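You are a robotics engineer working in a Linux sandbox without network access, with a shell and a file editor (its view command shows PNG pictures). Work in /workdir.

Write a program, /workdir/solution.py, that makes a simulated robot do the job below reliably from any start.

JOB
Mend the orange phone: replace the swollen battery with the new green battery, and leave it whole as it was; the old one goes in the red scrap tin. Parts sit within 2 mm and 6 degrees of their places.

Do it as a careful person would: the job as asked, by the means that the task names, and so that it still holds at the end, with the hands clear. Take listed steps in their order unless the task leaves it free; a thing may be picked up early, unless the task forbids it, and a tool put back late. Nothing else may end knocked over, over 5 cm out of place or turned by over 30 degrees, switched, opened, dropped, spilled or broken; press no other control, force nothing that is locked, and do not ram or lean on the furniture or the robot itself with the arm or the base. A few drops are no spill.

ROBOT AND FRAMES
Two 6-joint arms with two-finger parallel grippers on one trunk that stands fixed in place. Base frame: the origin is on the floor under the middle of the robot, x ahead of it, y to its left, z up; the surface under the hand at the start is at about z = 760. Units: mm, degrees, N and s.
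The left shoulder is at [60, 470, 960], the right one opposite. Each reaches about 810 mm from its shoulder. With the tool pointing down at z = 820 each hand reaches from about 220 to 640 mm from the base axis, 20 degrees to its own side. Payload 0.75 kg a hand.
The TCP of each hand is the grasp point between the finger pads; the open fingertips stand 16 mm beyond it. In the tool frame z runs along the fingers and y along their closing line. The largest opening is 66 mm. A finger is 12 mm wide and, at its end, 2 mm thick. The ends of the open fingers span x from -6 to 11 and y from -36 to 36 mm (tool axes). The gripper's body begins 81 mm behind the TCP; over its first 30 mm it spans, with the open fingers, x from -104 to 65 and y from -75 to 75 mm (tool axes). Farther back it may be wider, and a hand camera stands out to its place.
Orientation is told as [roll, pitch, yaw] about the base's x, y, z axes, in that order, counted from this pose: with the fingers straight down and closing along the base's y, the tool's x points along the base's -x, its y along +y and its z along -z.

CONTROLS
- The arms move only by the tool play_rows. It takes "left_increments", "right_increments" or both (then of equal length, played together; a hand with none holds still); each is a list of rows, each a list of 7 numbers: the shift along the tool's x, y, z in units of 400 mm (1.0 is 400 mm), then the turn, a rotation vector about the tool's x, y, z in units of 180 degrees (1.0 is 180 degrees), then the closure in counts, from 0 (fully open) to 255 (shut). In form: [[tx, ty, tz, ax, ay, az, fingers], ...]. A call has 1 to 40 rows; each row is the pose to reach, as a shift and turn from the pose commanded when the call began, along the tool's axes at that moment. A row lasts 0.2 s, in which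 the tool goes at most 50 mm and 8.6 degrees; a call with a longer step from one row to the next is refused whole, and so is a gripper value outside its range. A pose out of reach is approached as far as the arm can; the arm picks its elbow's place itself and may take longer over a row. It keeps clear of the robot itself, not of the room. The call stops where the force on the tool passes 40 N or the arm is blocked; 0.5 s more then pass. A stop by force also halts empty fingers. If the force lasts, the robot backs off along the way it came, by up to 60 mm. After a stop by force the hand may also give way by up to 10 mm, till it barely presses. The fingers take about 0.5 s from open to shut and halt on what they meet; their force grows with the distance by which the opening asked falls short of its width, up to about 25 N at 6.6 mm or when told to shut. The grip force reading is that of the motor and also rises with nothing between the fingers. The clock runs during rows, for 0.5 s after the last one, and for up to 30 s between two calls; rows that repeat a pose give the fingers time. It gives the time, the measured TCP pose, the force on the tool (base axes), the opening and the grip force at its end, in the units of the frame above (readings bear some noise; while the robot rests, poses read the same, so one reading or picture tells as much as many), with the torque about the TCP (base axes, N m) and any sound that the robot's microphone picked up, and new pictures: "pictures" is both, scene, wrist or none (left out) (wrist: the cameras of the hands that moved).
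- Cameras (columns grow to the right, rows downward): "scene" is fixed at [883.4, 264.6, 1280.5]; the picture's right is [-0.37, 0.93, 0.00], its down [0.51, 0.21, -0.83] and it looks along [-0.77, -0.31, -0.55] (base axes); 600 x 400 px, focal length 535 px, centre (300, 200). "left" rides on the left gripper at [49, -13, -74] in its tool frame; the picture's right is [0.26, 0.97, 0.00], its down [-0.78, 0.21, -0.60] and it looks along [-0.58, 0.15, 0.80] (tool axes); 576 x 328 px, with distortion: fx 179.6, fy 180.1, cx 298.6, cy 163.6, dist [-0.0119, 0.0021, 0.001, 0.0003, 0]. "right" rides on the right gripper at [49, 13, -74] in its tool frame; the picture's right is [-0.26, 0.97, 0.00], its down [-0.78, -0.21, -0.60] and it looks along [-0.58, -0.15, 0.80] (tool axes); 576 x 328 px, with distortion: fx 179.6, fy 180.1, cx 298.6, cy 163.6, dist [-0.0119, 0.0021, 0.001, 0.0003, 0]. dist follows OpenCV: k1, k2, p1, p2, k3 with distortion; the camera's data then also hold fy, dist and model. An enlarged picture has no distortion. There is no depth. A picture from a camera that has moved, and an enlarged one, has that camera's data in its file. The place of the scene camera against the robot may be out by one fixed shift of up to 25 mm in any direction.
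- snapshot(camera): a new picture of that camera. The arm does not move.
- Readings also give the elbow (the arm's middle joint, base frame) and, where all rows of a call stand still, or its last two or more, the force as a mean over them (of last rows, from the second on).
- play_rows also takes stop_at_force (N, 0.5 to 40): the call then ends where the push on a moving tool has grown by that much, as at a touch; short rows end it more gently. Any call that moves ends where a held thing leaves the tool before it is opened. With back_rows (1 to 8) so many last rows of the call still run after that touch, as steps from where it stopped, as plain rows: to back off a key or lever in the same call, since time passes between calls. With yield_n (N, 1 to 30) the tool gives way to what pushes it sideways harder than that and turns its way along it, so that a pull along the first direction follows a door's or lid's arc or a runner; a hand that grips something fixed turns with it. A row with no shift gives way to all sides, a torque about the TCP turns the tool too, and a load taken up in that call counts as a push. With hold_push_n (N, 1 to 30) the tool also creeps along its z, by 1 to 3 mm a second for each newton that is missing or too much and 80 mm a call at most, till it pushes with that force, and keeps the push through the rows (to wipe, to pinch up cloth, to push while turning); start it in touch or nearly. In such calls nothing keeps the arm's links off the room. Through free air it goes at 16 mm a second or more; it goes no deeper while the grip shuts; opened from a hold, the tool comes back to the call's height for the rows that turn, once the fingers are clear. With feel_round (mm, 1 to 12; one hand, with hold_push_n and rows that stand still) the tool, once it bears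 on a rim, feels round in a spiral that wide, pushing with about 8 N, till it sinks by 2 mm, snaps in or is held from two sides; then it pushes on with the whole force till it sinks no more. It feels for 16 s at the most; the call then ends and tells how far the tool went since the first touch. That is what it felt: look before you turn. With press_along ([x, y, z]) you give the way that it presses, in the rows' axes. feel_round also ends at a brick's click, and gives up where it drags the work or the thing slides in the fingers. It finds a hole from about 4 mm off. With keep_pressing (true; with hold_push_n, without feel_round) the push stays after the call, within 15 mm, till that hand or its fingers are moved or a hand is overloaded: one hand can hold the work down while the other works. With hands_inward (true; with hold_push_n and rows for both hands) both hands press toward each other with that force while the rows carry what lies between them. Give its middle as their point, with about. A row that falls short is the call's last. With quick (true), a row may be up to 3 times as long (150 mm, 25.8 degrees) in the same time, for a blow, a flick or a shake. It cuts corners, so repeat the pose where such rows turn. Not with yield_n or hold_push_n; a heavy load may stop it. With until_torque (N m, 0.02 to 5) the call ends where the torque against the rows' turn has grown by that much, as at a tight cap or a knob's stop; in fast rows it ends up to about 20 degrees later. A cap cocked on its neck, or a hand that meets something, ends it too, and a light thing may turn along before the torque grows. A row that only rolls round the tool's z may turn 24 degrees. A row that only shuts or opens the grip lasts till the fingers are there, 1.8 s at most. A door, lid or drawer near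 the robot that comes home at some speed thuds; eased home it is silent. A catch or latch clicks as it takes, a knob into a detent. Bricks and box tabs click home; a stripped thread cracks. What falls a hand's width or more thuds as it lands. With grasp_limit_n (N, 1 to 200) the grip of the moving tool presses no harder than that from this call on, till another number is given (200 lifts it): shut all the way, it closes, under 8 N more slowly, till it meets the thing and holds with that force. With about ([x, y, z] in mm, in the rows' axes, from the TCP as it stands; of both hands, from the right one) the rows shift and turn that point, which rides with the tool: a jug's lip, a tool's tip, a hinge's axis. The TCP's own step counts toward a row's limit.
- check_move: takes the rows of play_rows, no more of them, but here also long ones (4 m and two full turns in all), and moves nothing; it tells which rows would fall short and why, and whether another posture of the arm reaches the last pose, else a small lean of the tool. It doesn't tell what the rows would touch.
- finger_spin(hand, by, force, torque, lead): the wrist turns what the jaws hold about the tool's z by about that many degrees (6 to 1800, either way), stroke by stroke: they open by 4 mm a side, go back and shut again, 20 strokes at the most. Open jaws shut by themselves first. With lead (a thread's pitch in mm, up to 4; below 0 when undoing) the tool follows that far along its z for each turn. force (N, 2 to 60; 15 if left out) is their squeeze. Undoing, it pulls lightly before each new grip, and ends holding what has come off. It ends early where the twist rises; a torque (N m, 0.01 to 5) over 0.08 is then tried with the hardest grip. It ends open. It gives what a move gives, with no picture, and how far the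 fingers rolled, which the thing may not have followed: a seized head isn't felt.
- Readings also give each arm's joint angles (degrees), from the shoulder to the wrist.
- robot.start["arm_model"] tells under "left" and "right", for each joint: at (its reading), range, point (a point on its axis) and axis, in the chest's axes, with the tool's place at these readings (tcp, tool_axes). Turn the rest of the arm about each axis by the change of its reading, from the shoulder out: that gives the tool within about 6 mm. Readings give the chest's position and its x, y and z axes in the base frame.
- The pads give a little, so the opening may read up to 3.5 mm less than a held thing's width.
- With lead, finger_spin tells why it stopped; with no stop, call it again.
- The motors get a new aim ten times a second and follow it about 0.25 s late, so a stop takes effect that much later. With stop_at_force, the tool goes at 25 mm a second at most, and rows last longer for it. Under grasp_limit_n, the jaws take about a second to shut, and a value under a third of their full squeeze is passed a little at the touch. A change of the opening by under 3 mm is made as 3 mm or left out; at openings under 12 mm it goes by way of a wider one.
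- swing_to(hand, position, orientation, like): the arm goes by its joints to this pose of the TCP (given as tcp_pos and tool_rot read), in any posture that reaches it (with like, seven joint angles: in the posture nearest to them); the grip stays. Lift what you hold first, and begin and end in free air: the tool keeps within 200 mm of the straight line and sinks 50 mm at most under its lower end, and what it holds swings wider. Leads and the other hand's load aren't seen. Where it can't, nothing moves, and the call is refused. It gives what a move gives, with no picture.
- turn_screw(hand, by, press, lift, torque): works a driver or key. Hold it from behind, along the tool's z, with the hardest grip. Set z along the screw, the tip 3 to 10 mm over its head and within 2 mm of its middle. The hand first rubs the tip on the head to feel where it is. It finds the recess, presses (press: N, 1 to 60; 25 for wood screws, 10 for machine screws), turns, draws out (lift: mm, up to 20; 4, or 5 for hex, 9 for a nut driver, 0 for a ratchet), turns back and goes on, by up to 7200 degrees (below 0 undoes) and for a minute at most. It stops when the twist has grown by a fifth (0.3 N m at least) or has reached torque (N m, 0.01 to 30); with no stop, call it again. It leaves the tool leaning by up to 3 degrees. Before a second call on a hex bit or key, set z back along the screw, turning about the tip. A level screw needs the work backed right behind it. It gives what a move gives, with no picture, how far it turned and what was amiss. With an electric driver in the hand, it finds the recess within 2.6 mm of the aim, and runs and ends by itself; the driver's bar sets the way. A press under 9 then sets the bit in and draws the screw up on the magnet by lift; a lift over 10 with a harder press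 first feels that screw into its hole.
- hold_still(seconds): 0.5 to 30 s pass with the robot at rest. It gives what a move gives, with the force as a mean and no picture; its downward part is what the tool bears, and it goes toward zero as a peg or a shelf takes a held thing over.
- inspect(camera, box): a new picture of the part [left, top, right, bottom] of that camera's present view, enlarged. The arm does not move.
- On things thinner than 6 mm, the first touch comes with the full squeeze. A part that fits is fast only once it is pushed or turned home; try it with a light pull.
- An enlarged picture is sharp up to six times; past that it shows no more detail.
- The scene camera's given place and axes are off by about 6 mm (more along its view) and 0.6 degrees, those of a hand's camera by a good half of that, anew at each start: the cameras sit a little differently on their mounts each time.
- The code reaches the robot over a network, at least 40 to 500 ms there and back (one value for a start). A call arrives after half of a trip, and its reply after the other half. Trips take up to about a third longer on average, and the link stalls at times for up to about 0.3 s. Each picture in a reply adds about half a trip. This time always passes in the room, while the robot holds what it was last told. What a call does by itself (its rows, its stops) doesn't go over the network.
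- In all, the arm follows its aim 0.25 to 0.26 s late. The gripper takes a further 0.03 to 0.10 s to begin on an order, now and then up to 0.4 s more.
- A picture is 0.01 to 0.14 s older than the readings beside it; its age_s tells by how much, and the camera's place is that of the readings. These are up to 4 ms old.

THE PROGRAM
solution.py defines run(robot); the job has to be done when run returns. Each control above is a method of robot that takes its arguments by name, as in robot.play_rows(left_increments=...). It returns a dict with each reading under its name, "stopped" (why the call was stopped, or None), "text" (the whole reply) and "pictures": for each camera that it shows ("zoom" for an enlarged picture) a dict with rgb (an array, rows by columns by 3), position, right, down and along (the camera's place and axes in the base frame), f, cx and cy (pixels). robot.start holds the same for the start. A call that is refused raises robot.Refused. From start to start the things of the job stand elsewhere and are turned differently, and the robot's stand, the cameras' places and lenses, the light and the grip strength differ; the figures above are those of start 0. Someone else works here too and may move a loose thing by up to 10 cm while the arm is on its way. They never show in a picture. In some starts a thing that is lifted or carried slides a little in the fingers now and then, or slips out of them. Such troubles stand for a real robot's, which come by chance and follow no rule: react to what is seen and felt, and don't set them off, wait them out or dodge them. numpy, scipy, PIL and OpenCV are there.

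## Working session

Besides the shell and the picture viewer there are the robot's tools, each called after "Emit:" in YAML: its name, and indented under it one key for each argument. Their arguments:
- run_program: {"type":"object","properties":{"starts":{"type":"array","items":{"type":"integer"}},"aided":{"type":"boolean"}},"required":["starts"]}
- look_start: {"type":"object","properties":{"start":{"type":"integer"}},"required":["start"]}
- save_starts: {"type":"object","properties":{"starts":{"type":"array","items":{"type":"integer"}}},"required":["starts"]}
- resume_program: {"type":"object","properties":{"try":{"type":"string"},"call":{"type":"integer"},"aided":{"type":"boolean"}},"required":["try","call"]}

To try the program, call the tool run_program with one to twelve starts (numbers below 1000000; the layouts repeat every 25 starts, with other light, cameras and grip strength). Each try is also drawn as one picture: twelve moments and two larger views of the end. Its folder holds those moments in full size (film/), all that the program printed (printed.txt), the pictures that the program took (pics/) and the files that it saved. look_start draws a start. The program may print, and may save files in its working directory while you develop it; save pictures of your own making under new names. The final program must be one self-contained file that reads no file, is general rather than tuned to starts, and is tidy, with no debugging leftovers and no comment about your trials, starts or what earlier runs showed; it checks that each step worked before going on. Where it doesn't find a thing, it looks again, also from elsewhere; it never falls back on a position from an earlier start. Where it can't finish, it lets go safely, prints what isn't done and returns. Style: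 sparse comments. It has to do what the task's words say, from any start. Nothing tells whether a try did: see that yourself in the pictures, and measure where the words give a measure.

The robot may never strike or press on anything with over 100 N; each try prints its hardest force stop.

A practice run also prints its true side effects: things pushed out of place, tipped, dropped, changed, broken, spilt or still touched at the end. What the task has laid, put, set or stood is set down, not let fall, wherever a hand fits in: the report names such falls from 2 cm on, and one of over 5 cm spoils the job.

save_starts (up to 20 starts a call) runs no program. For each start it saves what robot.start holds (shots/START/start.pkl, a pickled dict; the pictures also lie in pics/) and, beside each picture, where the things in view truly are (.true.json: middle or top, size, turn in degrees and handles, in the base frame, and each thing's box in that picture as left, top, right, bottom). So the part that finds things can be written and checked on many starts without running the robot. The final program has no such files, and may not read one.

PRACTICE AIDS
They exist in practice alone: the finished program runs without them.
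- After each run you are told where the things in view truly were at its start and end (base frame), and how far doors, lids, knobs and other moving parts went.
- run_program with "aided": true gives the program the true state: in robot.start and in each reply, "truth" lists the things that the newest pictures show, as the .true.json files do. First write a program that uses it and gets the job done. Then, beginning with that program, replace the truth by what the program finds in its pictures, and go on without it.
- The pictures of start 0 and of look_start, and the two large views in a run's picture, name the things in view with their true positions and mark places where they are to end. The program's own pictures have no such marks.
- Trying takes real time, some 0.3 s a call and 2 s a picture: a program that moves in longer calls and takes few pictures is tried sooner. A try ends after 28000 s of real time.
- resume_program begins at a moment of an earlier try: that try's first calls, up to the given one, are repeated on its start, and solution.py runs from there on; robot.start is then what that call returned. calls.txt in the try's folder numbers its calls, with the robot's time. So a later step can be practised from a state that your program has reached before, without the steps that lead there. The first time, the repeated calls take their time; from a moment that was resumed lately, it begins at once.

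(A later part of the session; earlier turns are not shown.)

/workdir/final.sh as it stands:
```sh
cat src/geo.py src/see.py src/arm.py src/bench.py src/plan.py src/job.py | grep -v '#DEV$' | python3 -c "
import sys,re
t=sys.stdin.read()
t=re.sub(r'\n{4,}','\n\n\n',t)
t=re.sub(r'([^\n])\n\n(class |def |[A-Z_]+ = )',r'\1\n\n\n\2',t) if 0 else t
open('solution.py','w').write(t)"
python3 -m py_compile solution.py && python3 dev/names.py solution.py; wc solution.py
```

```bash
cd /workdir && cat src/geo.py src/arm.py
```

```text
"""Replaces the swollen battery of the orange phone.

Lengths are in mm and angles in degrees. A thing's frame lies at the middle of its underside,
x toward the lens or the contacts; the door's frame is the phone's, raised to the deck.
"""
import contextlib
import math

import cv2
import numpy as np
from scipy.spatial.transform import Rotation


class Trouble(Exception):
    pass


def frame(R=np.eye(3), p=(0, 0, 0)):
    T = np.eye(4)
    T[:3, :3], T[:3, 3] = R, p
    return T


def pose(x=0, y=0, z=0, roll=0, pitch=0, yaw=0):
    return frame(Rotation.from_euler('xyz', (roll, pitch, yaw), degrees=True).as_matrix(), (x, y, z))


def inv(T):
    return frame(T[:3, :3].T, -T[:3, :3].T @ T[:3, 3])


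def apply(T, P):
    return np.asarray(P, float) @ T[:3, :3].T + T[:3, 3]


def delta(x):
    return frame(Rotation.from_rotvec(x[3:], degrees=True).as_matrix(), x[:3])


def undelta(T):
    return np.r_[T[:3, 3], Rotation.from_matrix(T[:3, :3]).as_rotvec(degrees=True)]


def error(A, B):
    """Shift and turn from B to A, in the axes that both are given in."""
    return np.r_[A[:3, 3] - B[:3, 3], Rotation.from_matrix(A[:3, :3] @ B[:3, :3].T).as_rotvec(degrees=True)]


def upright(axes):
    U, _, V = np.linalg.svd(np.array(axes, float).T)
    return U @ V


def heading(T):
    return np.degrees(np.arctan2(T[1, 0], T[0, 0]))


def lean_of(T):
    return np.degrees(np.arccos(np.clip(T[2, 2], -1, 1)))


def level(T):
    return pose(*T[:3, 3], yaw=heading(T))


def raised(T, dz):
    return frame(p=(0, 0, dz)) @ T


def moved(A, B, by=22, turn=15):
    return np.linalg.norm((A - B)[:2, 3]) > by or abs((heading(A) - heading(B) + 180) % 360 - 180) > turn


def lattice(*axes):
    return np.stack(np.meshgrid(*axes, indexing='ij'), -1).reshape(-1, len(axes)).astype(float)


BENCH = 760
UP = np.array([0, 0, 1.0])
DOWN = frame(np.diag([-1.0, 1.0, -1.0]))
TIP = frame(p=(4.5, 0, 16))


def tips(x=0, y=0, z=0, pitch=0, yaw=0):
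    """A pose of the fingertips; a positive pitch leans the hand away from its camera."""
    return pose(x, y, z, 0, pitch, yaw) @ DOWN


SAG = np.array([0, 0.5, 0.1, 0, 0, 0])
BAND = np.array([0.15, 1.0, 0.4, 0.15, 0.15, 0.12])
NEGLIGIBLE = np.array([0.04, 0.04, 0.08, 0.15, 0.12, 0.25])
STIFFNESS = np.array([1.3, 4.5, 3.7, 0.9, 2.6, 0.15])
SPARE = np.array([10, 4, 5, 10, 5, 12])
WIDE = 66
TOUCH = 6
BULGES = np.array([(-108, -15, -97), (-108, 15, -97), (50, 0, -75), (0, -55, -50), (0, 55, -50)])
STAND_FRONT, STAND_TOP = 215, 820


class Chain:
    """Kinematics of one arm's six joints, out to the fingertips."""

    def __init__(s, start, side):
        m = start['arm_model'][side]
        s.used = use = np.linalg.norm(m['axis'], axis=1) > 0.5
        s.at, s.range = np.array(m['at'])[use], np.array(m['range'])[use]
        s.point = np.array(m['point'])[use] + start['chest position']
        s.axis = np.array(m['axis'])[use]
        s.axis /= np.linalg.norm(s.axis, axis=1)[:, None]
        s.tip = frame(upright(m['tool_axes']), np.add(m['tcp'], start['chest position'])) @ TIP
        middle = s.point[4] + s.axis[4] * ((s.point[5] - s.point[4]) @ s.axis[4])
        s.wrist = apply(inv(s.tip), middle)
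        s.links = np.linalg.norm([s.point[2] - s.point[1], middle - s.point[2]], axis=1)
        s.zeros = s.posture(s.tip)
        s.signs = np.sign((s.posture(s.fk(s.at + 2)) - s.zeros + 180) % 360 - 180)

    def forward(s, q):
        T, axes, points = np.eye(4), [], []
        turns = Rotation.from_rotvec(s.axis * (q - s.at)[:, None], degrees=True).as_matrix()
        for a, p, R in zip(s.axis, s.point, turns):
            axes.append(T[:3, :3] @ a)
            points.append(apply(T, p))
            T = T @ frame(R, p - R @ p)
        T, axes = T @ s.tip, np.array(axes)
        return T, np.vstack([np.cross(axes, T[:3, 3] - points).T * np.pi / 180, axes.T]), points

    def fk(s, q):
        return s.forward(q)[0]

    def posture(s, T):
        """The joint angles in closed form, but for their zeros and signs; None out of reach."""
        x, y, h = T[:3, :3] @ s.wrist + T[:3, 3] - s.point[1]
        upper, fore = s.links
        chord = math.hypot(x, y, h)
        if not 150 < chord < upper + fore - 1:
            return None
        azimuth, slope = math.atan2(y, x), math.acos(h / chord)
        shoulder = slope - math.acos((upper ** 2 + chord ** 2 - fore ** 2) / (2 * upper * chord))
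        elbow = slope + math.acos((fore ** 2 + chord ** 2 - upper ** 2) / (2 * fore * chord))
        c, n, C, N = math.cos(azimuth), math.sin(azimuth), math.cos(elbow), math.sin(elbow)
        R = np.array([[c * C, n * C, -N], [-n, c, 0], [c * N, n * N, C]]) @ T[:3, :3]
        return np.degrees([azimuth, shoulder, elbow - shoulder, math.atan2(R[1, 2], R[0, 2]),
                           math.acos(min(R[2, 2], 1)), math.atan2(R[2, 1], -R[2, 0])])

    def guess(s, T):
        angles = s.posture(T)
        return None if angles is None else (s.at + s.signs * (angles - s.zeros) + 180) % 360 - 180

    def strain(s, poses, twists):
        """Near zero for easy poses, above one near a limit of the arm, low over the stand or with much turning."""
        cost = 0
        for T in poses:
            q, P = s.guess(T), apply(T, BULGES)
            headroom = P[P[:, 0] < STAND_FRONT, 2].min(initial=np.inf) - STAND_TOP
            if not s.within(q, SPARE) or abs(q[3]) > 85 or q[4] < 14 or headroom < 15:
                return np.inf
            cost += max(1 - (s.range[1, 1] - q[1] - SPARE[1]) / 18, 0) ** 2 + 0.5 * (q[5] / 150) ** 8 + (q[3] / 70) ** 4
            cost += 3 * (headroom < 48)
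            twists.append(q[5] - q[0])
        return cost + (np.ptp(twists) / 170) ** 4

    def ik(s, T, q=None):
        q = s.guess(T) if q is None else q
        if q is None:
            return None
        for _ in range(40):
            A, J, _ = s.forward(q)
            e = error(T, A)
            if np.abs(e).max() < 0.003:
                return q
            step = np.linalg.solve(J.T @ J + 1e-4 * np.eye(6), J.T @ e)
            q = q + step * min(1, 20 / np.abs(step).max())
        return None

    def within(s, q, margin):
        return q is not None and np.all((q > s.range[:, 0] + margin) & (q < s.range[:, 1] - margin))


class Rig:
    """Both hands; `catches` counts the latches heard to take, less those heard to let go."""

    def __init__(s, robot):
        s.robot, s.catches = robot, 0
        s.hands = [Hand(s, side) for side in ('left', 'right')]

    def call(s, control, **arguments):
        reply = getattr(s.robot, control)(**arguments)
        heard = ' '.join(line for line in reply['text'].split('\n') if line.startswith('heard'))
        s.catches += heard.count('snap') - heard.count('pop')
        if heard and control != 'play_rows': note('HEARD in', control, heard)  #DEV
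        return reply

    def play(s, paths, hold=0):
        """Plays a list of commanded poses for each hand given."""
        count = max(map(len, paths.values())) + hold
        for first in range(0, count, 40):
            part = {h: (p + p[-1:] * count)[first:min(first + 40, count)] for h, p in paths.items()}
            reply = s.call('play_rows', **{h.side + '_increments': h.rows(p) for h, p in part.items()})
            lost = bool(reply['stopped']) or 'out of reach' in reply['text']
            for h in s.hands:
                reset = bool(reply['stopped']) or (lost and h in part)
                h.update(reply, None if reset else part[h][-1] if h in part else h.command)
            log(s, part, reply)  #DEV
            if lost:
                raise Trouble(reply['stopped'] or 'a pose was out of reach')

    def load(s, forces):
        """Adds a force to what each given hand exerts, by bending its joints' aims."""
        bends = {h: force @ h.chain.forward(h.q)[1][:3] * 0.18 / np.pi / STIFFNESS for h, force in forces.items()}
        s.play({h: h.ramp(h.aim + bend, 4) for h, bend in bends.items()}, hold=3)

    def relax(s, *hands):
        if hands:
            s.play({h: h.ramp(h.q - SAG, 6) for h in hands}, hold=1)


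class Hand:
    """T is the fingertips' pose: the motors' reading, put right in lean and height by what the camera saw."""

    def __init__(s, rig, side):
        s.rig, s.side = rig, side
        start = rig.robot.start
        s.chain = Chain(start, side)
        s.asked, s.skew, s.lift = WIDE, np.eye(3), 0
        s.update(start, None)
        s.view = Picture(start['pictures'][side])
        s.mount = inv(s.T) @ s.view.place

    @property
    def T(s):
        return frame(s.skew @ s.reading[:3, :3], s.reading[:3, 3] + (0, 0, s.lift))

    def raw(s, T):
        return frame(s.skew.T @ T[:3, :3], T[:3, 3] - (0, 0, s.lift))

    def true_up(s, T):
        """Takes the measure from a thing seen flat on the bench, and gives its pose anew."""
        seen = inv(s.T) @ T
        s.skew = level(T)[:3, :3] @ T[:3, :3].T @ s.skew
        s.lift += BENCH - (s.T @ seen)[2, 3]
        return s.T @ seen

    def strain(s, *poses):
        return s.chain.strain([s.raw(T) for T in poses], [])

    def effort(s, T):
        """The strain of a pose that is reached from the present one."""
        return s.chain.strain([s.raw(T)], [s.q[5] - s.q[0]])

    def update(s, reply, command):
        def read(name):
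            return reply[f'{s.side}_{name}']
        s.reading = pose(*read('tcp_pos'), *read('tool_rot')) @ DOWN @ TIP
        s.force = np.array(reply.get(s.side + '_mean force', read('ft_force')), float)
        s.opening = read('opening')
        angles = np.array(read('joint angles'))[s.chain.used]
        q = s.chain.ik(s.reading, angles)
        q = angles if q is None else q
        aim = None if command is None else s.chain.ik(command, q)
        if aim is None:
            aim, s.slack = q, np.clip(SAG, -BAND, BAND)
        else:
            s.slack = np.clip(s.slack + aim - s.aim - (q - s.q), -BAND, BAND)
        s.q, s.aim, s.command = q, aim, s.reading if command is None else command

    def rows(s, path):
        start = TIP @ inv(s.command)
        fingers = int(round(255 * (1 - s.asked / WIDE)))
        steps = [undelta(start @ T @ inv(TIP)) for T in path]
        return [[*map(float, x[:3] / 400), *map(float, x[3:] / 180), fingers] for x in steps]

    def ramp(s, aim, speed=8):
        """Commands that lead gently from the present joint aims to these."""
        x = undelta(inv(s.command) @ s.chain.fk(aim))
        n = int(max(np.linalg.norm(x[:3]) / speed, np.linalg.norm(x[3:]) / 4)) + 1
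        return [s.chain.fk(s.aim + (aim - s.aim) * k / n) for k in range(1, n + 1)]

    def travel(s, *goals, speed=25, load=np.zeros((1, 3))):
        """Goes along straight lines, higher where a load would swing down, and leads each joint by its friction's lag."""
        q, T, slack, path = s.q, s.reading, s.slack, []
        surplus = s.aim - (q + slack - SAG)
        for goal in map(s.raw, goals):
            end = s.chain.ik(goal)
            if not s.chain.within(end, 1.5):
                raise Trouble(f'the {s.side} hand cannot reach there')
            n = int(max(np.linalg.norm(goal[:3, 3] - T[:3, 3]) / speed, np.abs(end - q).max() / 5, 2)) + 1
            last = q
            for t in np.arange(1, n + 1) / n:
                guess = q + (end - q) * t
                via = frame(s.chain.fk(guess)[:3, :3], T[:3, 3] + (goal - T)[:3, 3] * t)
                dip = np.dot([apply(A, load)[:, 2].min() for A in (T, goal, via)], (1 - t, t, -1))
                here = s.chain.ik(raised(via, max(dip, 0)), guess)
                here = here if s.chain.within(here, 1.5) else guess
                slack = np.clip(slack + 3 * (here - last), -BAND, BAND)
                surplus, last = surplus * 0.5, here
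                path.append(s.chain.fk(here + slack - SAG + surplus))
            q, T = end, goal
        s.rig.play({s: smoothed(s.command, path)}, hold=1)

    def nudge(s, goal, gain=0.75):
        """One correction toward a goal. Tells whether the tips bear on something that keeps them from sinking."""
        height, end = s.T[2, 3], s.chain.ik(s.raw(goal), s.q)
        if not s.chain.within(end, 1):
            raise Trouble(f'the {s.side} hand cannot reach there')
        e = end - s.q
        step = np.where(np.abs(e) > NEGLIGIBLE, e * gain + (np.sign(e) * BAND - s.slack) * 0.7, 0)
        s.rig.play({s: s.ramp(s.aim + step, 15)})
        return s.force[2] > (TOUCH if s.T[2, 3] > max(height - 0.4, goal[2, 3]) else 2 * TOUCH)

    def settle(s, goal, tolerance):
        """Corrects until the tips are within these bounds along, across and above the goal."""
        axes = level(goal @ DOWN)[:3, :3]
        for _ in range(12):
            e = error(s.T, goal)
            if np.all(np.abs(e[:3] @ axes) < tolerance) and np.abs(e[3:]).max() < 1.2 or s.nudge(goal):
                break
        note(s.side, 'settled', _, error(s.T, goal)[:3] @ axes, e[3:], 'F', s.force)  #DEV

    def lower(s, goal, step=1.5):
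        """Sinks toward the goal in short steps until it bears on something."""
        for _ in range(30):
            above = s.T[2, 3] - goal[2, 3]
            if above < 0.3 or s.nudge(raised(goal, max(above - step / 0.75, 0))):
                break
        note(s.side, 'lowered', _, error(s.T, goal), 'F', s.force)  #DEV

    def jaws(s, opening):
        s.asked = opening
        s.rig.play({s: [s.command]}, hold=5 if opening == 0 else 3)

    def grips(s, kind):
        return abs(s.opening + 0.5 - kind.width) < 3

    def picture(s, around=None, margin=10):
        """The camera's whole view, or the part round these points enlarged."""
        s.view.place = s.T @ s.mount
        if around is None:
            data = s.rig.call('snapshot', camera=s.side)['pictures'][s.side]
        else:
            full = np.array(s.view.rgb.shape[1::-1])
            uv = np.clip(s.view.pixels(around), 0, full)
            lo, hi = uv.min(0) - margin, uv.max(0) + margin
            size = full * np.clip(((hi - lo) / full).max(), 1 / 6, 1)
            lo = np.clip((lo + hi - size) / 2, 0, full - size)
            data = s.rig.call('inspect', camera=s.side, box=[int(x) for x in (*lo, *(lo + size))])['pictures']['zoom']
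        return s.masked(Picture(data), s.T)

    def masked(s, pic, T):
        pic.place, pic.hidden[:] = T @ s.mount, 0
        for side in (-1, 1):
            pic.hide(apply(T, finger_corners(s.opening, side)))
        return pic

    def would_see(s, T, P, body):
        """Which points would show with the tips at this pose and a body in the way."""
        s.masked(s.view, T).hide(body)
        return s.view.shows(s.view.pixels(P))

    def calibrate(s):
        """Finds where the camera really sits from its view of the open fingers."""
        shape = finger_edges(s.opening)
        pic = s.picture(apply(s.T, shape(None)[0]), 22)
        pic.hidden[:] = 0
        span = np.arange(-12, 12.1, 1.5)
        T = best_shift(pic, s.T, shape, lattice(span, span, span), 5)
        T, share = fit(pic, T, shape, (8, 4, 3, 2), (50, 50, 50, 2, 2, 2))
        note(s.side, 'calibration', undelta(inv(s.T) @ T), share)  #DEV
        if share > 0.7:
            s.mount = inv(T) @ pic.place
        return share > 0.7


def smoothed(start, path):
    """The path with poses put in where a step would be too long for one row."""
    out = []
    for T in path:
        x = undelta(inv(start) @ T)
        n = int(max(np.linalg.norm(x[:3]) / 40, np.linalg.norm(x[3:]) / 8)) + 1
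        out += [start @ delta(x * k / n) for k in range(1, n + 1)]
        start = T
    return out
```

```bash
cd /workdir && cat src/bench.py src/plan.py src/x8.py src/dev.py
```

```text
class Thing:
    """A thing where it was last seen; `place` is its pose in the hand or the phone that has it, if any.

    `misses` counts the looks that failed, `upsets` the drops and failed grips after which it may lie askew.
    Its `grips` also serve to seat it, its `spares` only to move it.
    """

    def __init__(s, name, kind, z=BENCH, grips=(), spares=(), seat=None, pull=None):
        s.name, s.kind, s.seat, s.pull = name, kind, seat, pull
        s.grips, s.spares = list(grips), list(spares)
        s.within, s.place, s.misses, s.upsets = None, pose(420, 60, z), 1, 0

    @property
    def T(s):
        return s.place if s.within is None else s.within.T @ s.place

    @T.setter
    def T(s, T):
        s.place = T if s.within is None else inv(s.within.T) @ T

    def pass_to(s, within):
        T, s.within = s.T, within
        s.T = T

    def clamped(s):
        """The pose with its sides flat between the jaws that hold it."""
        G = inv(s.place) @ DOWN
        return s.within.T @ inv(tips(G[0, 3], 0, G[2, 3], -math.degrees(math.asin(G[2, 0])), 180 * (G[0, 0] < 0)))

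    def box(s):
        return apply(s.T, s.kind.corners)

    def gap(s, P):
        """The distance of points from the thing's box, below zero inside it."""
        local = apply(inv(level(s.T)), P)
        out = np.maximum(s.kind.low - local, local - s.kind.high)
        out[..., 2] = local[..., 2] - s.kind.top
        return np.linalg.norm(np.maximum(out, 0), axis=-1) + np.minimum(out.max(-1), 0)

    def tried(s, grip):
        """Makes a grip dearer, and after an upset all grips at the same place."""
        for known in (s.grips, s.spares):
            known[:] = [(cost + 0.4 * (G is grip) + 0.7 * (s.upsets and G[0, 3] == grip[0, 3]), G) for cost, G in known]

    def covers(s, T):
        return s.gap(np.r_[T[:2, 3], BENCH]) < 0


def cast(eye, P, z):
    """Where points appear at this height, seen from the eye."""
    return eye + (P - eye) * (z - eye[2]) / (P[..., 2:] - eye[2])


def square(n):
    return np.ones((n, n), np.uint8)


class Bench:
    """A map of how far each place on the bench is from its edge and from clutter."""
    XS, YS = np.arange(150, 700, CELL), np.arange(-450, 520, CELL)

    def __init__(s, pic, things):
        P = lattice(s.XS, s.YS, (BENCH,)).reshape(len(s.XS), -1, 3)
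        rgb = cv2.medianBlur(sample(pic.rgb, pic.pixels(P), outside=0), 5)
        total = rgb.sum(-1) + 30
        covered = np.zeros(total.shape, np.uint8)
        for thing in things:
            cells = s.cells(cast(pic.place[:3, 3], thing.box(), BENCH))
            cv2.fillConvexPoly(covered, cv2.convexHull(cells.astype(np.int32)), 1)
        beside = (cv2.dilate(covered, square(31)) > 0) & (total > 60)
        covered = cv2.dilate(covered, square(17)) > 0
        beside &= ~covered
        hue, light = (rgb[..., 0] - rgb[..., 1]) / total, total / np.median(total[beside])
        even = cv2.morphologyEx(light, cv2.MORPH_GRADIENT, square(5)) < 0.2
        bare = even & (light > 0.68) & (np.abs(hue - np.median(hue[beside])) < 0.05)
        labels = cv2.connectedComponents(cv2.morphologyEx((bare | covered).astype(np.uint8), cv2.MORPH_OPEN, square(9)))[1]
        bare = labels == np.bincount(labels[covered]).argmax()
        holes = cv2.connectedComponents((~bare).astype(np.uint8))[1]
        bare |= ~np.isin(holes, holes[cv2.erode((~bare).astype(np.uint8), square(8)) > 0])
        hull = np.zeros(total.shape, np.uint8)
        cv2.fillConvexPoly(hull, cv2.convexHull(np.argwhere(bare & ~covered)[:, ::-1].astype(np.int32)), 1)
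        s.room = cv2.distanceTransform(np.pad(hull * bare, 1), cv2.DIST_L2, 5)[1:-1, 1:-1] * CELL
        s.ends = s.YS[np.flatnonzero(hull.any(0))[[0, -1]]]
        s.shift = np.zeros(3)

    def cells(s, P):
        return (P[..., 1::-1] - (s.YS[0], s.XS[0])) / CELL

    def margin(s, P):
        return sample(s.room, s.cells(P - s.shift), outside=0)


HOLD = tips(30, 0, 3.5, 32)
BAY = pose(-10, 0, 6.5)
CARRY = BENCH + 36
PLAY = 11


def grips(places, height, pitches, yaws=(0, 180), cost=0):
    """Poses of the fingertips on a thing, each with a cost that grows along the lists."""
    return [(cost + 0.5 * i + 0.1 * j + 0.3 * k, tips(u, 0, height + 5 * abs(math.sin(math.radians(p))), p, yaw))
            for i, u in enumerate(places) for j, p in enumerate(pitches) for k, yaw in enumerate(yaws)]


def crowding(gap, least, ample):
    return np.where(gap < least, np.inf, 3 * rise(gap, ample, least) ** 2)


def cheapest(options, what):
    best = min(options, key=lambda option: option[0], default=(np.inf,))
    if best[0] == np.inf:
        raise Trouble('found no ' + what)
    return best


class Site:
    """The things on the bench, and the choice of places, hands and grips for them."""

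    def __init__(s, hands):
        s.hands, s.bench = hands, None
        pitches = (10, 0, 20, -10, 30, -20)
        battery = dict(grips=grips((0,), 1.6, pitches), spares=grips((-14, 12), 1.6, pitches, cost=1.2),
                       seat=BAY, pull=tips(-2, 0, 1.8, 18, 180))
        s.phone = Thing('phone', SHUT, grips=grips((0, 14), 2.5, (0, 10, -10, 20, 30, -20)))
        s.door = Thing('door', DOOR, grips=grips((-8,), 0.7, (10, 20, 0, 30), (180,)),
                       spares=grips((-8, -32, 14), 0.7, pitches, (180, 0), 0.6), seat=pose(z=9), pull=tips(-8, 0, 1.2, 21, 180))
        s.old = Thing('swollen battery', OLD, **battery)
        s.new = Thing('new battery', NEW, BENCH + REST.top, **battery)
        s.tin, s.rest = Thing('tin', TIN), Thing('battery rest', REST)
        s.things = [s.phone, s.new, s.tin, s.door, s.old, s.rest]
        for part in (s.door, s.old):
            s.assign(part, s.phone, part.seat)

    def assign(s, thing, within, place):
        thing.within, thing.place, thing.misses, thing.upsets = within, place, 0, 0
        s.phone.kind = SHUT if s.door.within is s.phone else OPEN

    def lying(s, but=None):
        return [thing for thing in s.things if thing.within is None and thing is not but]

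    def held(s, hand):
        return next((thing for thing in s.things if thing.within is hand), None)

    def clear(s, thing):
        sole = apply(level(thing.T), thing.kind.sole) * (1, 1, 0) + (0, 0, BENCH)
        return all(other.gap(sole).min() > 8 for other in s.lying(but=thing))

    def scrapped(s):
        note('scrapped', s.tin.gap(s.old.box() * (1, 1, 0)).max(), (s.old.T - s.tin.T)[2, 3])  #DEV
        overhang = s.tin.gap(s.old.box() * (1, 1, 0)).max()
        return overhang < 3 and (s.old.T - s.tin.T)[2, 3] < (9 if overhang < -2 else 6)

    def places(s, thing, headings, centre=(400, 20), span=(140, 300)):
        """Level poses on the bench that are free for a thing, each with a cost for being cramped."""
        middles = lattice(*(c + np.arange(-r, r + 1, 10) for c, r in zip(centre, span)), (BENCH,))
        found = []
        for yaw in headings:
            R = pose(yaw=yaw)[:3, :3]
            P = middles[:, None] + thing.kind.sole @ R.T
            cost = crowding(s.bench.margin(P).min(1), 12, 50)
            for other in s.lying(but=thing):
                cost += crowding(other.gap(P).min(1), 10, 45)
            found += [(c, frame(R, p)) for c, p in zip(cost, middles) if c < np.inf]
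        return found

    def hindrance(s, thing, T, grip):
        """The cost of other things being near the open fingers."""
        fingers = [finger_corners(thing.kind.width + PLAY, side, (0, 8, 16, 24, 32)) for side in (-1, 1)]
        P = apply(T @ grip, np.vstack(fingers))
        return sum(3 * rise(other.gap(P).min(), 12, 0) ** 2 for other in s.lying(but=thing) if not other.covers(T))

    def route(s, thing, start, goals, seating=False):
        """The best way to bring a thing to one of the goals: its cost, the hand, the grip and the goal."""
        best = np.inf, None, None, None
        ways = [(cost + hand.strain(start @ grip, goal @ grip), hand, grip, goal)
                for hand in s.hands for cost, grip in thing.grips + thing.spares * (not seating) for goal in goals]
        for cost, hand, grip, goal in sorted(ways, key=lambda way: way[0]):
            if cost >= best[0]:
                break
            cost += s.hindrance(thing, start, grip) + s.hindrance(thing, goal, grip)
            best = min(best, (cost, hand, grip, goal), key=lambda way: way[0])
        return best

    def stopover(s, thing, goals, seating):
        """A place to change hands or grips on the way to the goals."""
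        places = sorted(s.places(thing, range(0, 360, 30), span=(140, 120)), key=lambda place: place[0] + place[1][0, 3] / 100)
        ways = ((cost + s.route(thing, thing.T, [T])[0] + s.route(thing, T, goals, seating)[0], T) for cost, T in places[:700:7])
        return cheapest(ways, f'way to carry the {thing.name}')[1]

    def roles(s, T):
        """The cost of opening the phone at this pose, the hand that holds it down and the hand that pulls."""
        return min(((holder.strain(T @ HOLD) + max(worker.strain(T @ part.seat @ part.pull) for part in (s.door, s.old)), holder, worker)
                    for holder, worker in (s.hands, s.hands[::-1])), key=lambda roles: roles[0])

    def in_tin(s):
        return [level(s.tin.T) @ pose(z=4, yaw=yaw) for yaw in range(0, 360, 30)]

    def workplace(s):
        """A pose of the phone that both hands reach well, near to the tin and the new battery."""
        def onward(T):
            worker, pull = s.roles(T)[2], s.old.pull
            to_tin = min(worker.strain(T @ BAY @ pull, goal @ pull) for goal in s.in_tin())
            return min(to_tin, 3) + min(s.route(s.new, s.new.T, [T @ BAY], True)[0], 4) + min(s.route(s.phone, s.phone.T, [T])[0], 5)

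        headings = [side + turn for side in (-90, 90) for turn in range(-40, 41, 10)]
        places = [(cost + s.roles(T)[0] + s.hindrance(s.phone, T, HOLD), T) for cost, T in s.places(s.phone, headings, (360, 0), (100, 100))
                  if s.roles(T)[0] < np.inf]
        places = sorted(places, key=lambda place: place[0])[:600:3]
        return cheapest(((cost + onward(T), T) for cost, T in places), 'place on the bench that both hands reach')[1]

    def aside(s, thing):
        """A free place near the hand for what it holds."""
        hand, T = thing.within, thing.T
        grip = inv(thing.place)
        places = s.places(thing, heading(T) + np.arange(-90, 91, 30))
        return cheapest(((cost + 2 * hand.effort(P @ grip) + np.linalg.norm((P - T)[:2, 3]) / 150 + (1 - P[:3, 0] @ T[:3, 0]) / 2, P)
                         for cost, P in places), f'free place for the {thing.name}')[1]

    def lookout(s, part):
        """Where to hold a part near its seat so that the hand sees most of the phone; after a miss, a new place."""
        hand, grip, seat = part.within, inv(part.place), s.phone.T @ part.seat
        marks = np.vstack(list(OPEN.patches.values()))[::5]
        P = apply(raised(s.phone.T, OPEN.face), marks * (1, 1, 0))
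        options = []
        for u, v in lattice(range(-45, 46, 15), range(-75, 76, 25)):
            T = pose(*seat[:2, 3], CARRY, yaw=heading(seat)) @ pose(u, v)
            unseen = np.average(~hand.would_see(T @ grip, P, apply(T, part.kind.corners)), weights=np.abs(marks[:, 2]))
            overhang = rise(s.bench.margin(apply(T, part.kind.sole)).min(), 25, 0)
            way = np.linalg.norm((T - part.T)[:2, 3])
            options.append((5 * (unseen + overhang) + hand.effort(T @ grip) + way / 300 + s.phone.misses * (way < 40), T))
        return cheapest(options, 'view of the phone')[1]

    def near(s, thing, home):
        """The free place nearest to where a thing lay."""
        places = s.places(thing, [heading(home)], home[:2, 3], (100, 100))
        return cheapest(((cost + np.linalg.norm((T - home)[:2, 3]) / 4, T) for cost, T in places), f'free place for the {thing.name}')[1]

    def parking(s, hand, eye):
        """A pose to the hand's own side in which the arm hides the work least from the scene camera."""
        targets = np.vstack([lattice((300, 400, 500), (-100, 0, 100), (BENCH,))] + [thing.T[:3, 3] for thing in s.lying()])
        rays = (targets - eye) / np.linalg.norm(targets - eye, axis=1)[:, None]
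        side = 1 if hand.side == 'left' else -1
        options = []
        for x, y, z in lattice((230, 300, 370, 440), (220, 280, 340), (960, 1060)):
            T = tips(x, side * y, z)
            if hand.strain(T) < np.inf:
                joints = np.vstack([hand.chain.forward(hand.chain.guess(T))[2], T[:3, 3]])
                links = np.linspace(joints[1:-1], joints[2:], 6).reshape(-1, 1, 3)
                hidden = rise(np.linalg.norm(np.cross(links - eye, rays), axis=-1).min(0), 130, 40).sum()
                outside = max(y + 70 - abs(s.bench.ends[int(side > 0)]), 0)
                options.append((hidden + outside / 10 + np.linalg.norm((x - 300, y - 280, z - 960)) / 200, T))
        return cheapest(options, 'place to park')[1]


_play = Rig.play
_rng = np.random.default_rng()
_drops = {}
_job = []
_init = Job.__init__
def _keep(s, robot):
    _init(s, robot)
    _job.append(s)
Job.__init__ = _keep
def _dropping(s, paths, hold=0):
    job = _job[-1]
    for h, p in paths.items():
        thing = job.site.held(h)
        if thing and h.grips(thing.kind) and len(p) > 2 and thing.T[2, 3] > BENCH + 22 and np.linalg.norm((p[-1] - p[0])[:2, 3]) > 25 and p[-1][2, 3] > BENCH + 22:
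            key = (thing.name, job.old.within is job.tin)
            if _drops.get(key, 0) < (1 if thing is job.phone else 2) and _rng.random() < (0.3 if thing is job.phone else 0.7):
                def hemmed(T):
                    A = T @ thing.place
                    sole = apply(level(A), thing.kind.sole) * (1, 1, 0) + (0, 0, BENCH)
                    return min(o.gap(sole).min() for o in job.site.lying()) < 6
                ks = [k for k in range(len(p)) if hemmed(p[k])] or list(range(len(p)))
                k = ks[_rng.integers(len(ks))]
                _drops[key] = _drops.get(key, 0) + 1
                _play(s, {h: p[:k + 1]}, 2)
                h.asked = min(h.opening + 8, WIDE)
                _play(s, {h: [h.command]}, 4)
                h.jaws(0)
                s.call('snapshot', camera='scene')
                print('DROPPED', thing.name)
                raise Trouble('injected drop of the ' + thing.name)
    return _play(s, paths, hold)
Rig.play = _dropping

import pickle, glob, os
np.set_printoptions(suppress=True, precision=1, linewidth=200)
MOVES = []
VERBOSE = [False]

import builtins
def print(*a, quiet=False):
    with open('log.txt', 'a') as f:
        builtins.print(*a, file=f)
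    if not quiet and str(a[0]).startswith(('Trouble', 'Done', 'Not done')):
        builtins.print(*a)

def note(*a):
    print('  ', *[round(float(x), 2) if isinstance(x, float) else ' '.join(str(x).split()) for x in a])

def rel(T):
    return np.r_[T[:3, 3], Rotation.from_matrix(T[:3, :3]).as_euler('xyz', degrees=True)]

def reltip(T):
    return rel(T @ DOWN)

def log(rig, part, reply):
    extra = [l for l in reply['text'].split('\n') if not l.startswith(('left_', 'right_', 'time_s', 'chest', 'stops so')) and 'joints allow' not in l]
    for h in part:
        MOVES.append((h.side, h.q.copy(), h.aim.copy(), h.force.copy(), len(part[h])))
        if VERBOSE[0] or extra:
            print(f"#{rig.robot.n} t{reply['time_s']} {h.side} at", h.T[:3, 3], 'lag', error(h.T, h.command)[:3], 'F', h.force, 'q', h.q, 'aim', h.aim - h.q, 'open', h.opening, extra or '')

SHORT = {'orange phone': 'phone', 'orange battery door': 'door', 'swollen battery': 'old', 'new green battery': 'new', 'red scrap tin': 'tin', 'battery rest': 'rest'}

class Counted:
    def __init__(s, robot, n=0):
        s._r, s.n, s.start, s.Refused = robot, n, robot.start, robot.Refused
        s.truth = {}
        s.keep(robot.start)
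    def keep(s, r):
        s.t = r.get('time_s', getattr(s, 't', 0))
        for t in r.get('truth', []):
            if t['name'] in SHORT and 'centre' in t:
                s.truth[SHORT[t['name']]] = t
        s.seen = [SHORT[t['name']] for t in r.get('truth', []) if t['name'] in SHORT and 'centre' in t]
    def __getattr__(s, k):
        f = getattr(s._r, k)
        def g(*a, **kw):
            s.n += 1
            r = f(*a, **kw)
            s.keep(r)
            return r
        return g
    def show(s, *names):
        print('   truth:', ' | '.join(f"{n} {[int(x) for x in t['centre']]} y{t['yaw'] + 90:.0f} t{t['tilt']}" for n, t in s.truth.items() if n in (names or ('phone', 'door', 'old', 'new'))))
    def true(s, name):
        t = s.truth[name]
        T = pose(*t['centre'][:2], t['foot_top_z'][0], yaw=t['yaw'] + 90)
        return T @ pose(15) if name == 'door' else T

class Saver(pickle.Pickler):
    def persistent_id(s, o):
        if isinstance(o, Kind):
            return next(k for k in 'SHUT OPEN DOOR NEW OLD TIN REST'.split() if globals()[k] is o)
        return 'robot' if isinstance(o, Counted) else None
    def reducer_override(s, o):
        if isinstance(o, Picture):
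            return Picture, (o.data,), dict(place=o.place)
        if isinstance(o, type) and o.__name__ in globals() and globals()[o.__name__] is o and o.__module__ == Rig.__module__:
            return eval, (f'__import__("builtins").SOL["{o.__name__}"]',)
        return NotImplemented

def save(name, robot, state):
    with open(name + '.pkl', 'wb') as f:
        pickle.dump((robot.n, robot.truth), f)
        Saver(f).dump(state)
    print('CHECKPOINT', name, robot.n)

def load(robot, run, name):
    builtins.SOL = globals()
    with open(sorted(glob.glob(f'/workdir/runs/{run}*'))[-1] + f'/{name}.pkl', 'rb') as f:
        n, truth = pickle.load(f)
        robot = Counted(robot, n)
        robot.truth = {**truth, **robot.truth}
        u = pickle.Unpickler(f)
        u.persistent_load = lambda k: robot if k == 'robot' else globals()[k]
        return robot, u.load()

def draw(pic, name, z=1.5):
    im = cv2.resize(pic.rgb[..., ::-1].astype(np.uint8), None, fx=z, fy=z, interpolation=cv2.INTER_CUBIC)
    L = getattr(pic, 'last', None)
    if L:
        for p, o, sh, r in zip(L['uv'], L['ok'], L['shown'], L['res']):
            c = (255, 0, 0) if not sh else (0, 255, 0) if o and abs(r) < 0.6 else (0, 255, 255) if o and abs(r) < 1.2 else (0, 0, 255)
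            cv2.circle(im, tuple(int(x) for x in np.clip((p + 0.5) * z, -9999, 9999)), 1, c, -1)
    cv2.imwrite(name + '.jpg', im)



def seen(job, hand, pic, thing, T, share, what):
    n = job.robot.n
    key = {'swollen battery': 'old', 'new battery': 'new'}.get(thing.name, thing.name)
    side = hand.side if hand else ''
    share = np.round(share, 2).tolist()
    if T is None:
        note(f'#{n}', side, what, key, 'NOT FOUND', share)
    elif hand:
        note(f'#{n}', side, what, key, 'at', rel(T), 'tip', reltip(inv(T) @ hand.T), share)
    elif moved(T, thing.T):
        note(f'#{n}', what, key, 'MOVED to', rel(T), 'from', rel(thing.T), share)
    if hand:
        draw(pic, f'fit{n:03d}_{key}_{what}', 1)
    kind = next(k for k in 'SHUT OPEN DOOR NEW OLD TIN REST'.split() if globals()[k] is thing.kind)
    with open('looks.pkl', 'ab') as f:
        pickle.dump(dict(n=n, side=side, what=what, kind=kind, place=pic.place, hidden=cv2.imencode('.png', pic.hidden.astype(np.uint8))[1],
                         expected=thing.T, T=T, share=share, truth={k: dict(v) for k, v in job.robot.truth.items()}, hand=hand and hand.T), f)

def troubled(job):
    print(f'   at call {job.robot.n}', [(h.side, h.T[:3, 3], h.opening, h.force) for h in job.hands])
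    if job.robot.truth: job.robot.show()

def begin(job, name):
    print(f'== {name}  (call {job.robot.n}, t {job.robot.t})')
    if job.robot.truth: job.robot.show()
    save('step' + name.split()[0] + name.split()[-1], job.robot, job)
```

```bash
cd /workdir && cat src/see.py; cat dev/ends.sh dev/sub.py
```

```text
ORANGE, RED, GREEN, GREY, DARK = range(5)
CELL = 2.0


def rise(x, low, high):
    return np.clip((x - low) / (high - low), 0, 1)


def sample(image, uv, outside=None):
    flat = uv.reshape(len(uv), -1, 2).astype(np.float32)
    border = dict(borderMode=cv2.BORDER_REPLICATE) if outside is None else dict(borderValue=outside)
    return cv2.remap(image, flat, None, cv2.INTER_LINEAR, **border).reshape(uv.shape[:-1] + image.shape[2:])


class Picture:
    """For each colour, a picture holds how likely a pixel has it and a shade that falls at its edges."""

    def __init__(s, data):
        s.data = data
        s.rgb = data['rgb'].astype(np.float32)
        s.place = frame(upright([data['right'], data['down'], data['along']]), data['position'])
        s.hidden = np.zeros(s.rgb.shape[:2], np.float32)
        r, g, b = cv2.split(cv2.GaussianBlur(s.rgb, (0, 0), 0.8))
        total = r + g + b + 30
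        redness, yellowness = (r - g) / total, (g - b) / total
        warm = rise(redness - 0.45 * yellowness, 0.055, 0.085)
        hue = rise(yellowness / np.maximum(redness, 0.01), 0.2, 0.35)
        light = total / total[total > total.mean()].mean()
        lit, bright = rise(light, 0.25, 0.4), rise(light, 0.35, 0.65)
        s.likely = [warm * hue * lit, warm * (1 - hue), rise(-redness, 0.01, 0.04) * lit,
                    bright * rise(np.abs(redness) + yellowness, 0.11, 0.07), 1 - bright]
        around = cv2.GaussianBlur(total, (0, 0), 4) + 30
        shade = 6 * (r - g) / around
        s.paleness = np.log((b + 15) / (np.maximum(r, g) + 15))
        s.shades = [shade, shade - 3 * (g - b) / around, -shade, 10 * (b - 0.55 * r) / around, -np.sqrt(total / 100)]

    def pixels(s, P):
        d = s.data
        C = apply(inv(s.place), P)
        x, y = (C[..., i] / np.maximum(C[..., 2], 1) for i in (0, 1))
        if 'dist' in d:
            k1, k2, p1, p2, k3 = d['dist']
            r = np.minimum(x * x + y * y, 5)
            x, y = x * k + 2 * p1 * x * y + p2 * (r + 2 * x * x), y * k + p1 * (r + 2 * y * y) + 2 * p2 * x * y
        return np.stack([d['cx'] - 0.5 + d['f'] * x, d['cy'] - 0.5 + d.get('fy', d['f']) * y], -1)

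    def hide(s, P):
        """Marks what lies behind the convex body with these corners."""
        hull = cv2.convexHull(np.clip(s.pixels(P), -5000, 5000).astype(np.int32))
        cv2.fillConvexPoly(s.hidden, hull, 1)

    def shows(s, uv):
        return sample(s.hidden, uv, outside=1) < 0.01


def outline(u0, u1, half, r0=0.0, r1=0.0, step=1.5):
    """Points and outward normals round a rectangle with corner radii r0 at u0 and r1 at u1."""
    out = []
    for u, r, s in ((u0, r0, -1), (u1, r1, 1)):
        out += [(u, v, s, 0) for v in np.arange(-half + r + step / 2, half - r, step)]
        for t in (-1, 1):
            for a in np.arange(step / 2, r * np.pi / 2, step) / max(r, 1e-6):
                nu, nv = s * np.cos(a), t * np.sin(a)
                out.append((u - s * r + r * nu, t * (half - r) + r * nv, nu, nv))
    for t in (-1, 1):
        out += [(u, t * half, 0, t) for u in np.arange(u0 + r0 + step / 2, u1 - r1, step)]
    return np.array(out, float)


def walls(points, low, high, colour):
    """Edges of an upright wall: its foot where it faces the camera, its top where it doesn't."""
    u = points[:, 0]
    return np.c_[points, low + 0 * u, high + 0 * u, colour + 0 * u]


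def prism(*parts):
    E = np.vstack(parts)

    def edges(eye):
        near = ((eye[:2] - E[:, :2]) * E[:, 2:4]).sum(1) > 0
        N = np.c_[E[:, 2:4], np.zeros(len(E))]
        return np.c_[E[:, :2], np.where(near, E[:, 4], E[:, 5])], N, np.cross(N, (0, 0, 1.0)), E[:, 6].astype(int)
    return edges


def finger_edges(opening):
    P, N, D = [], [], []
    for s in (-1, 1):
        y = s * opening / 2
        for start, along, normal in (((5, y, 0), (-10, 0, 0), (0, 0, 1)),
                                     ((-5, y, 0), (-3.7, s * 0.95, -12), (-1, 0, 0.3)),
                                     ((5, y + s * 1.7, 0), (2.44, s * 5.2, -12), (0, s, 0.65))):
            P.append(start + np.linspace(0.12, 0.88, 16)[:, None] * along)
            N.append(np.tile(normal, (16, 1)))
            D.append(np.tile(along, (16, 1)) / 12)
    return lambda eye: (np.vstack(P), np.vstack(N).astype(float), np.vstack(D), np.full(96, DARK))


def finger_corners(opening, side, depths=(0, 75)):
    return np.array([(x, side * (opening / 2 + y), 0.5 - d) for d in depths
                     for x in (-5.5 - 0.31 * d, 5.5 + 0.2 * d) for y in (0.08 * d - 0.5, 2.2 + 0.43 * d)])


def area(u0, u1, half, weight):
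    P = lattice(np.arange(u0 + 0.5, u1), np.arange(0.5 - half, half))
    return np.c_[P, np.full(len(P), weight / len(P))]


def ring(u0, u1, half, weight):
    P = np.vstack([outline(u0 - d, u1 + d, half + d, step=1)[:, :2] for d in range(3, 10)])
    return np.c_[P, np.full(len(P), -weight / len(P))]


def patch(u0, u1, half, weight=1.0):
    """Weighted points that favour a colour inside a rectangle and its absence round it."""
    return np.vstack([area(u0, u1, half, weight), ring(u0, u1, half, weight)])


def between(u, low, high):
    return (u > low) & (u < high)


class Kind:
    """A thing's box, patches of colour and edges; if it looks the same turned about a middle, a spot may tell."""

    def __init__(s, u0, u1, half, top, patches=None, edges=None, middle=None, spot=None, face=None):
        s.low, s.high = np.array([u0, -half, 0.0]), np.array([u1, half, top])
        s.top, s.width = top, 2 * half
        s.corners = lattice(*zip(s.low - 0.7, s.high + 0.7))
        s.sole = lattice(np.linspace(u0, u1, 9), np.linspace(-half, half, 5), (0,))
        s.patches, s.edges, s.middle, s.spot, s.face = patches, edges, middle, spot, face or top


def kinds():
    whole = outline(-56, 56, 24, 9, 9)
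    cap, door = outline(26.3, 56, 24, 0, 9), outline(-56, 25.8, 24, 9, 0)
    lens = walls(outline(39.4, 48.6, 4.6, 4.6, 4.6) * (1, 1, -1, -1), 14.1, 14.1, ORANGE)
    body, seam = whole[whole[:, 0] < 24], cap[:, 2] < 0
    label = outline(-26.5, 22.4, 17)
    sticker = walls(outline(-23.25, -14.85, 12.15) * (1, 1, -1, -1), 5.2, 5.2, GREEN)

    def skirt(points, top):
        return np.where(between(points[:, 0], -42, -18), top, top - 5)

    def battery(colour, spot, *marks):
        edges = prism(walls(label, np.where(label[:, 2] > 0, 5.2, 0), 5.2, colour), *marks)
        return Kind(-26.5, 26.5, 17, 5.2, {colour: patch(-26.5, 22.4, 17, 1.25)}, edges, -2, spot)

    return (
        Kind(-56, 56, 24, 14, {ORANGE: patch(-56, 56, 24)},
             prism(walls(whole, np.where(whole[:, 0] > 26, 6.5, skirt(whole, 14)), 14, ORANGE), lens), 0, (41, 47, 3)),
        Kind(-56, 56, 24, 14, {ORANGE: patch(26, 56, 24, 0.6), DARK: np.vstack([area(-54, -38, 22, 0.4), ring(-56, 56, 24, 0.4)])},
             prism(walls(cap[~seam], 6.5, 14, ORANGE), walls(cap[seam] * (1, 1, -1, -1), 14, 14, DARK), lens,
                   walls(body, 0, np.where(between(body[:, 0], -27, 7), 6.5, 9), DARK)), face=12),
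        Kind(-56, 25.8, 24, 5, {ORANGE: patch(-56, 25.8, 24)}, prism(walls(door, skirt(door, 5), 5, ORANGE)), -15, (-48, -42, 6)),
        battery(GREEN, (-23, -16, 10), sticker), battery(GREY, None),
        Kind(-55, 55, 45, 22, {RED: patch(-55, 55, 45)}, prism(walls(outline(-54.2, 54.2, 44.2, 7.5, 7.5, 2), 5, 22, RED)), 0, face=18),
        Kind(-40, 40, 30, 16))


SHUT, OPEN, DOOR, NEW, OLD, TIN, REST = kinds()


def search(pic, kind, near, reach):
    """Level poses whose patches suit the picture, with their scores: the best by another pose, then the best in reach."""
    span = np.arange(-reach - 80, reach + 80.1, CELL)
    P = near[:3, 3] + lattice(span, span, (kind.face,)).reshape(len(span), -1, 3)
    uv = pic.pixels(P)
    shown = pic.shows(uv)
    maps = {c: np.where(shown, sample(pic.likely[c], uv), 0.3).astype(np.float32) for c in kind.patches}
    away = np.hypot(*np.meshgrid(span, span))
    close, far = [], []
    for turn in range(-180, 180, 5) if kind.middle is None else range(-90, 90, 5):
        yaw = heading(near) + turn
        score = np.where(away > reach, -9, -away / 4000)
        for colour, points in kind.patches.items():
            kernel = np.zeros((91, 91), np.float32)
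            cells = np.round(points[:, :2] @ pose(yaw=yaw)[:2, :2].T / CELL + 45).astype(int)
            np.add.at(kernel, tuple(cells.T), points[:, 2])
            score += cv2.filter2D(maps[colour], -1, kernel)
        for found, part in [(far, score)] + [(close, np.where(away < 16, score, -9))] * (abs(turn) <= 10):
            found.append((part.max(), pose(*P.reshape(-1, 3)[part.argmax(), :2], near[2, 3], yaw=yaw)))
    best = [max(close, key=lambda f: f[0])]
    for score, T in sorted(far, key=lambda f: -f[0]):
        if len(best) < 5 and all(score > other or moved(T, kept, 15, 25) for other, kept in best):
            best.append((score, T))
    return best


def facing(pic, T, kind, like):
    """The pose or the same end for end: whichever has the pale spot in its place, else the one more like another."""
    def evidence(A):
        def paleness(points):
            return sample(pic.paleness, pic.pixels(apply(A, np.c_[points[:, :2], np.full(len(points), kind.top)]))).mean()

        likeness = 0.015 * A[:3, 0] @ like[:3, 0]
        if kind.spot is None:
            return likeness
        return likeness + paleness(area(*kind.spot, 1)) - paleness(outline(*np.add(kind.spot, (-3, 3, 3))))

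    return T if kind.middle is None else max(T, T @ pose(2 * kind.middle, yaw=180), key=evidence)


def normals(pic, T, P, N, D):
    uv = pic.pixels(apply(T, P))
    t = pic.pixels(apply(T, P + 0.05 * D)) - uv
    n = np.c_[t[:, 1], -t[:, 0]] / (np.linalg.norm(t, axis=1)[:, None] + 1e-9)
    return uv, n * np.sign(((pic.pixels(apply(T, P + 0.05 * N)) - uv) * n).sum(1))[:, None]


def shades_at(pic, colour, uv, blur=0):
    out = np.zeros(uv.shape[:-1])
    for c in np.unique(colour):
        shade = cv2.GaussianBlur(pic.shades[c], (0, 0), blur) if blur else pic.shades[c]
        out[colour == c] = sample(shade, uv[colour == c])
    return out


def best_shift(pic, T, edges, shifts, gap):
    """The pose shifted so that the strongest steps of colour fall on its edges."""
    P, N, D, colour = edges(apply(inv(T), pic.place[:3, 3]))
    n = gap * normals(pic, T, P, N, D)[1][:, None]
    uv = pic.pixels(apply(T, P[:, None] + shifts))
    step = shades_at(pic, colour, uv - n, gap / 2) - shades_at(pic, colour, uv + n, gap / 2)
    return T @ frame(p=shifts[(np.clip(step, -0.7, 0.7) * pic.shows(uv - n) * pic.shows(uv + n)).sum(0).argmax()])


def halfway(pic, uv, n):
    """How far along n the colour is half way from one side's to the other's."""
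    offset = np.zeros(len(uv))
    for _ in range(2):
        c = sample(pic.rgb, uv[:, None] + (offset[:, None] + np.arange(-3, 3.1, 0.5))[..., None] * n[:, None])
        inner, outer = c[:, :2].mean(1), c[:, -2:].mean(1)
        share = np.einsum('ijk,ik->ij', c[:, 2:-2] - outer[:, None], inner - outer) / (((inner - outer) ** 2).sum(1)[:, None] + 1)
        offset = np.clip(offset + (np.clip(share, -0.2, 1.2).mean(1) - 0.5) * 4.5, -2, 2)
    return offset


def fit(pic, T, edges, radii, sigma):
    """Draws a thing's edges onto those of the picture. Gives the pose and the share of edges found."""
    prior = T
    for radius in radii:
        P, N, D, colour = edges(apply(inv(T), pic.place[:3, 3]))
        uv, n = normals(pic, T, P, N, D)
        shown = pic.shows(uv + 2 * n) & pic.shows(uv - 2 * n)
        if shown.sum() < 30:
            return T, 0.0
        s = np.arange(-radius - 1, radius + 1.01, 0.5)
        line = uv[:, None] + s[None, :, None] * n[:, None]
        profile, clear = shades_at(pic, colour, line), pic.shows(line)
        step = (profile[:, :-4] - profile[:, 4:]) * clear[:, :-4] * clear[:, 4:]
        k = np.clip(step.argmax(1), 1, step.shape[1] - 2)
        a, b, c = (step[np.arange(len(k)), k + j] for j in (-1, 0, 1))
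        ok = shown & (b >= a) & (b >= c) & (b > 0.07)
        target = (uv * n).sum(1) + s[k + 2] + halfway(pic, uv + s[k + 2, None] * n, n)
        for turn in range(5):
            at = (pic.pixels(apply(T, P)) * n).sum(1)
            J = np.stack([(pic.pixels(apply(T @ delta(e * 0.01), P)) * n).sum(1) - at for e in np.eye(6)], 1) / 0.01
            scale = max(0.5, radius / (2 + 2 * turn))
            w = ok * np.clip(b / 0.25, 0, 1) / (1 + ((target - at) / scale) ** 2) ** 2
            hold = np.diag((4 * scale / np.asarray(sigma, float)) ** 2)
            T = T @ delta(np.linalg.solve(J.T @ (J * w[:, None]) + hold, J.T @ (w * (target - at)) + hold @ undelta(inv(T) @ prior)))
    pic.last = dict(uv=uv, ok=ok, shown=shown, res=target - at, P=P, b=b)  #DEV
    return T, (ok & (np.abs(target - at) < 1.5)).sum() / shown.sum()


def track(pic, guesses, kind, turns):
    """Fits a thing that lies within a centimetre and about these angles of one of the guessed poses."""
    sigma, span = (50, 50, 50, *turns), np.arange(-10, 10.1)
    fits = []
    for T in guesses:
        fits.append(fit(pic, T, kind.edges, (10, 6, 3, 2), sigma))
        if fits[-1][1] < 0.9:
            shifted = best_shift(pic, T, kind.edges, lattice(span, span, (0,)), 4)
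            fits.append(fit(pic, shifted, kind.edges, (8, 5, 3, 2), sigma))
    best = max(fits, key=lambda result: result[1])
    fit(pic, best[0], kind.edges, (2,), sigma)  #DEV
    return best


def find(pic, kind, near, reach, tilt=3):
    """The pose of a thing that lies within reach of another pose, or None."""
    found, sigma = [], (20, 20, 10, tilt, tilt, 10)
    for score, T in search(pic, kind, near, reach):
        if score > 0.25:
            T = facing(pic, fit(pic, T, kind.edges, (6, 4, 3), sigma)[0], kind, near)
            T, share = fit(pic, T, kind.edges, (4, 3), sigma)
            if share > 0.4 and score + share > 1.1:
                found.append((score + share, T))
                found[-1] += (score, share)  #DEV
    pic.found = np.round([f[2:] for f in sorted(found, key=lambda f: -f[0])], 2).tolist()  #DEV
    if found: fit(pic, max(found, key=lambda f: f[0])[1], kind.edges, (3,), sigma)  #DEV
    return max(found, key=lambda f: f[0])[1] if found else None
for d in /workdir/runs/$1_*; do echo "$(basename $d): $(grep -c Trouble $d/log.txt) troubles; $(tail -1 $d/log.txt | cut -c1-80)"; grep Trouble $d/log.txt | sort | uniq -c; done
def sub(path, old, new, count=1):
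    path='/workdir/src/'+path+'.py'
    s=open(path).read()
    assert old in s, (path, old)
    open(path,'w').write(s.replace(old,new,count))
def between(path, a, b, new):
    path='/workdir/src/'+path+'.py'
    s=open(path).read()
    i=s.index(a); j=s.index(b,i+1) if b else len(s)
    open(path,'w').write(s[:i]+new+s[j:])
```

```bash
cd /workdir && sh final.sh && grep -n "note(\|seen(s\|DEV" solution.py; cp solution.py final_a.py
```

```text
undefined []
unused ['_', '__init__', 'run']
attrs never read []
attrs unknown []
 1381  7895 61190 solution.py
```

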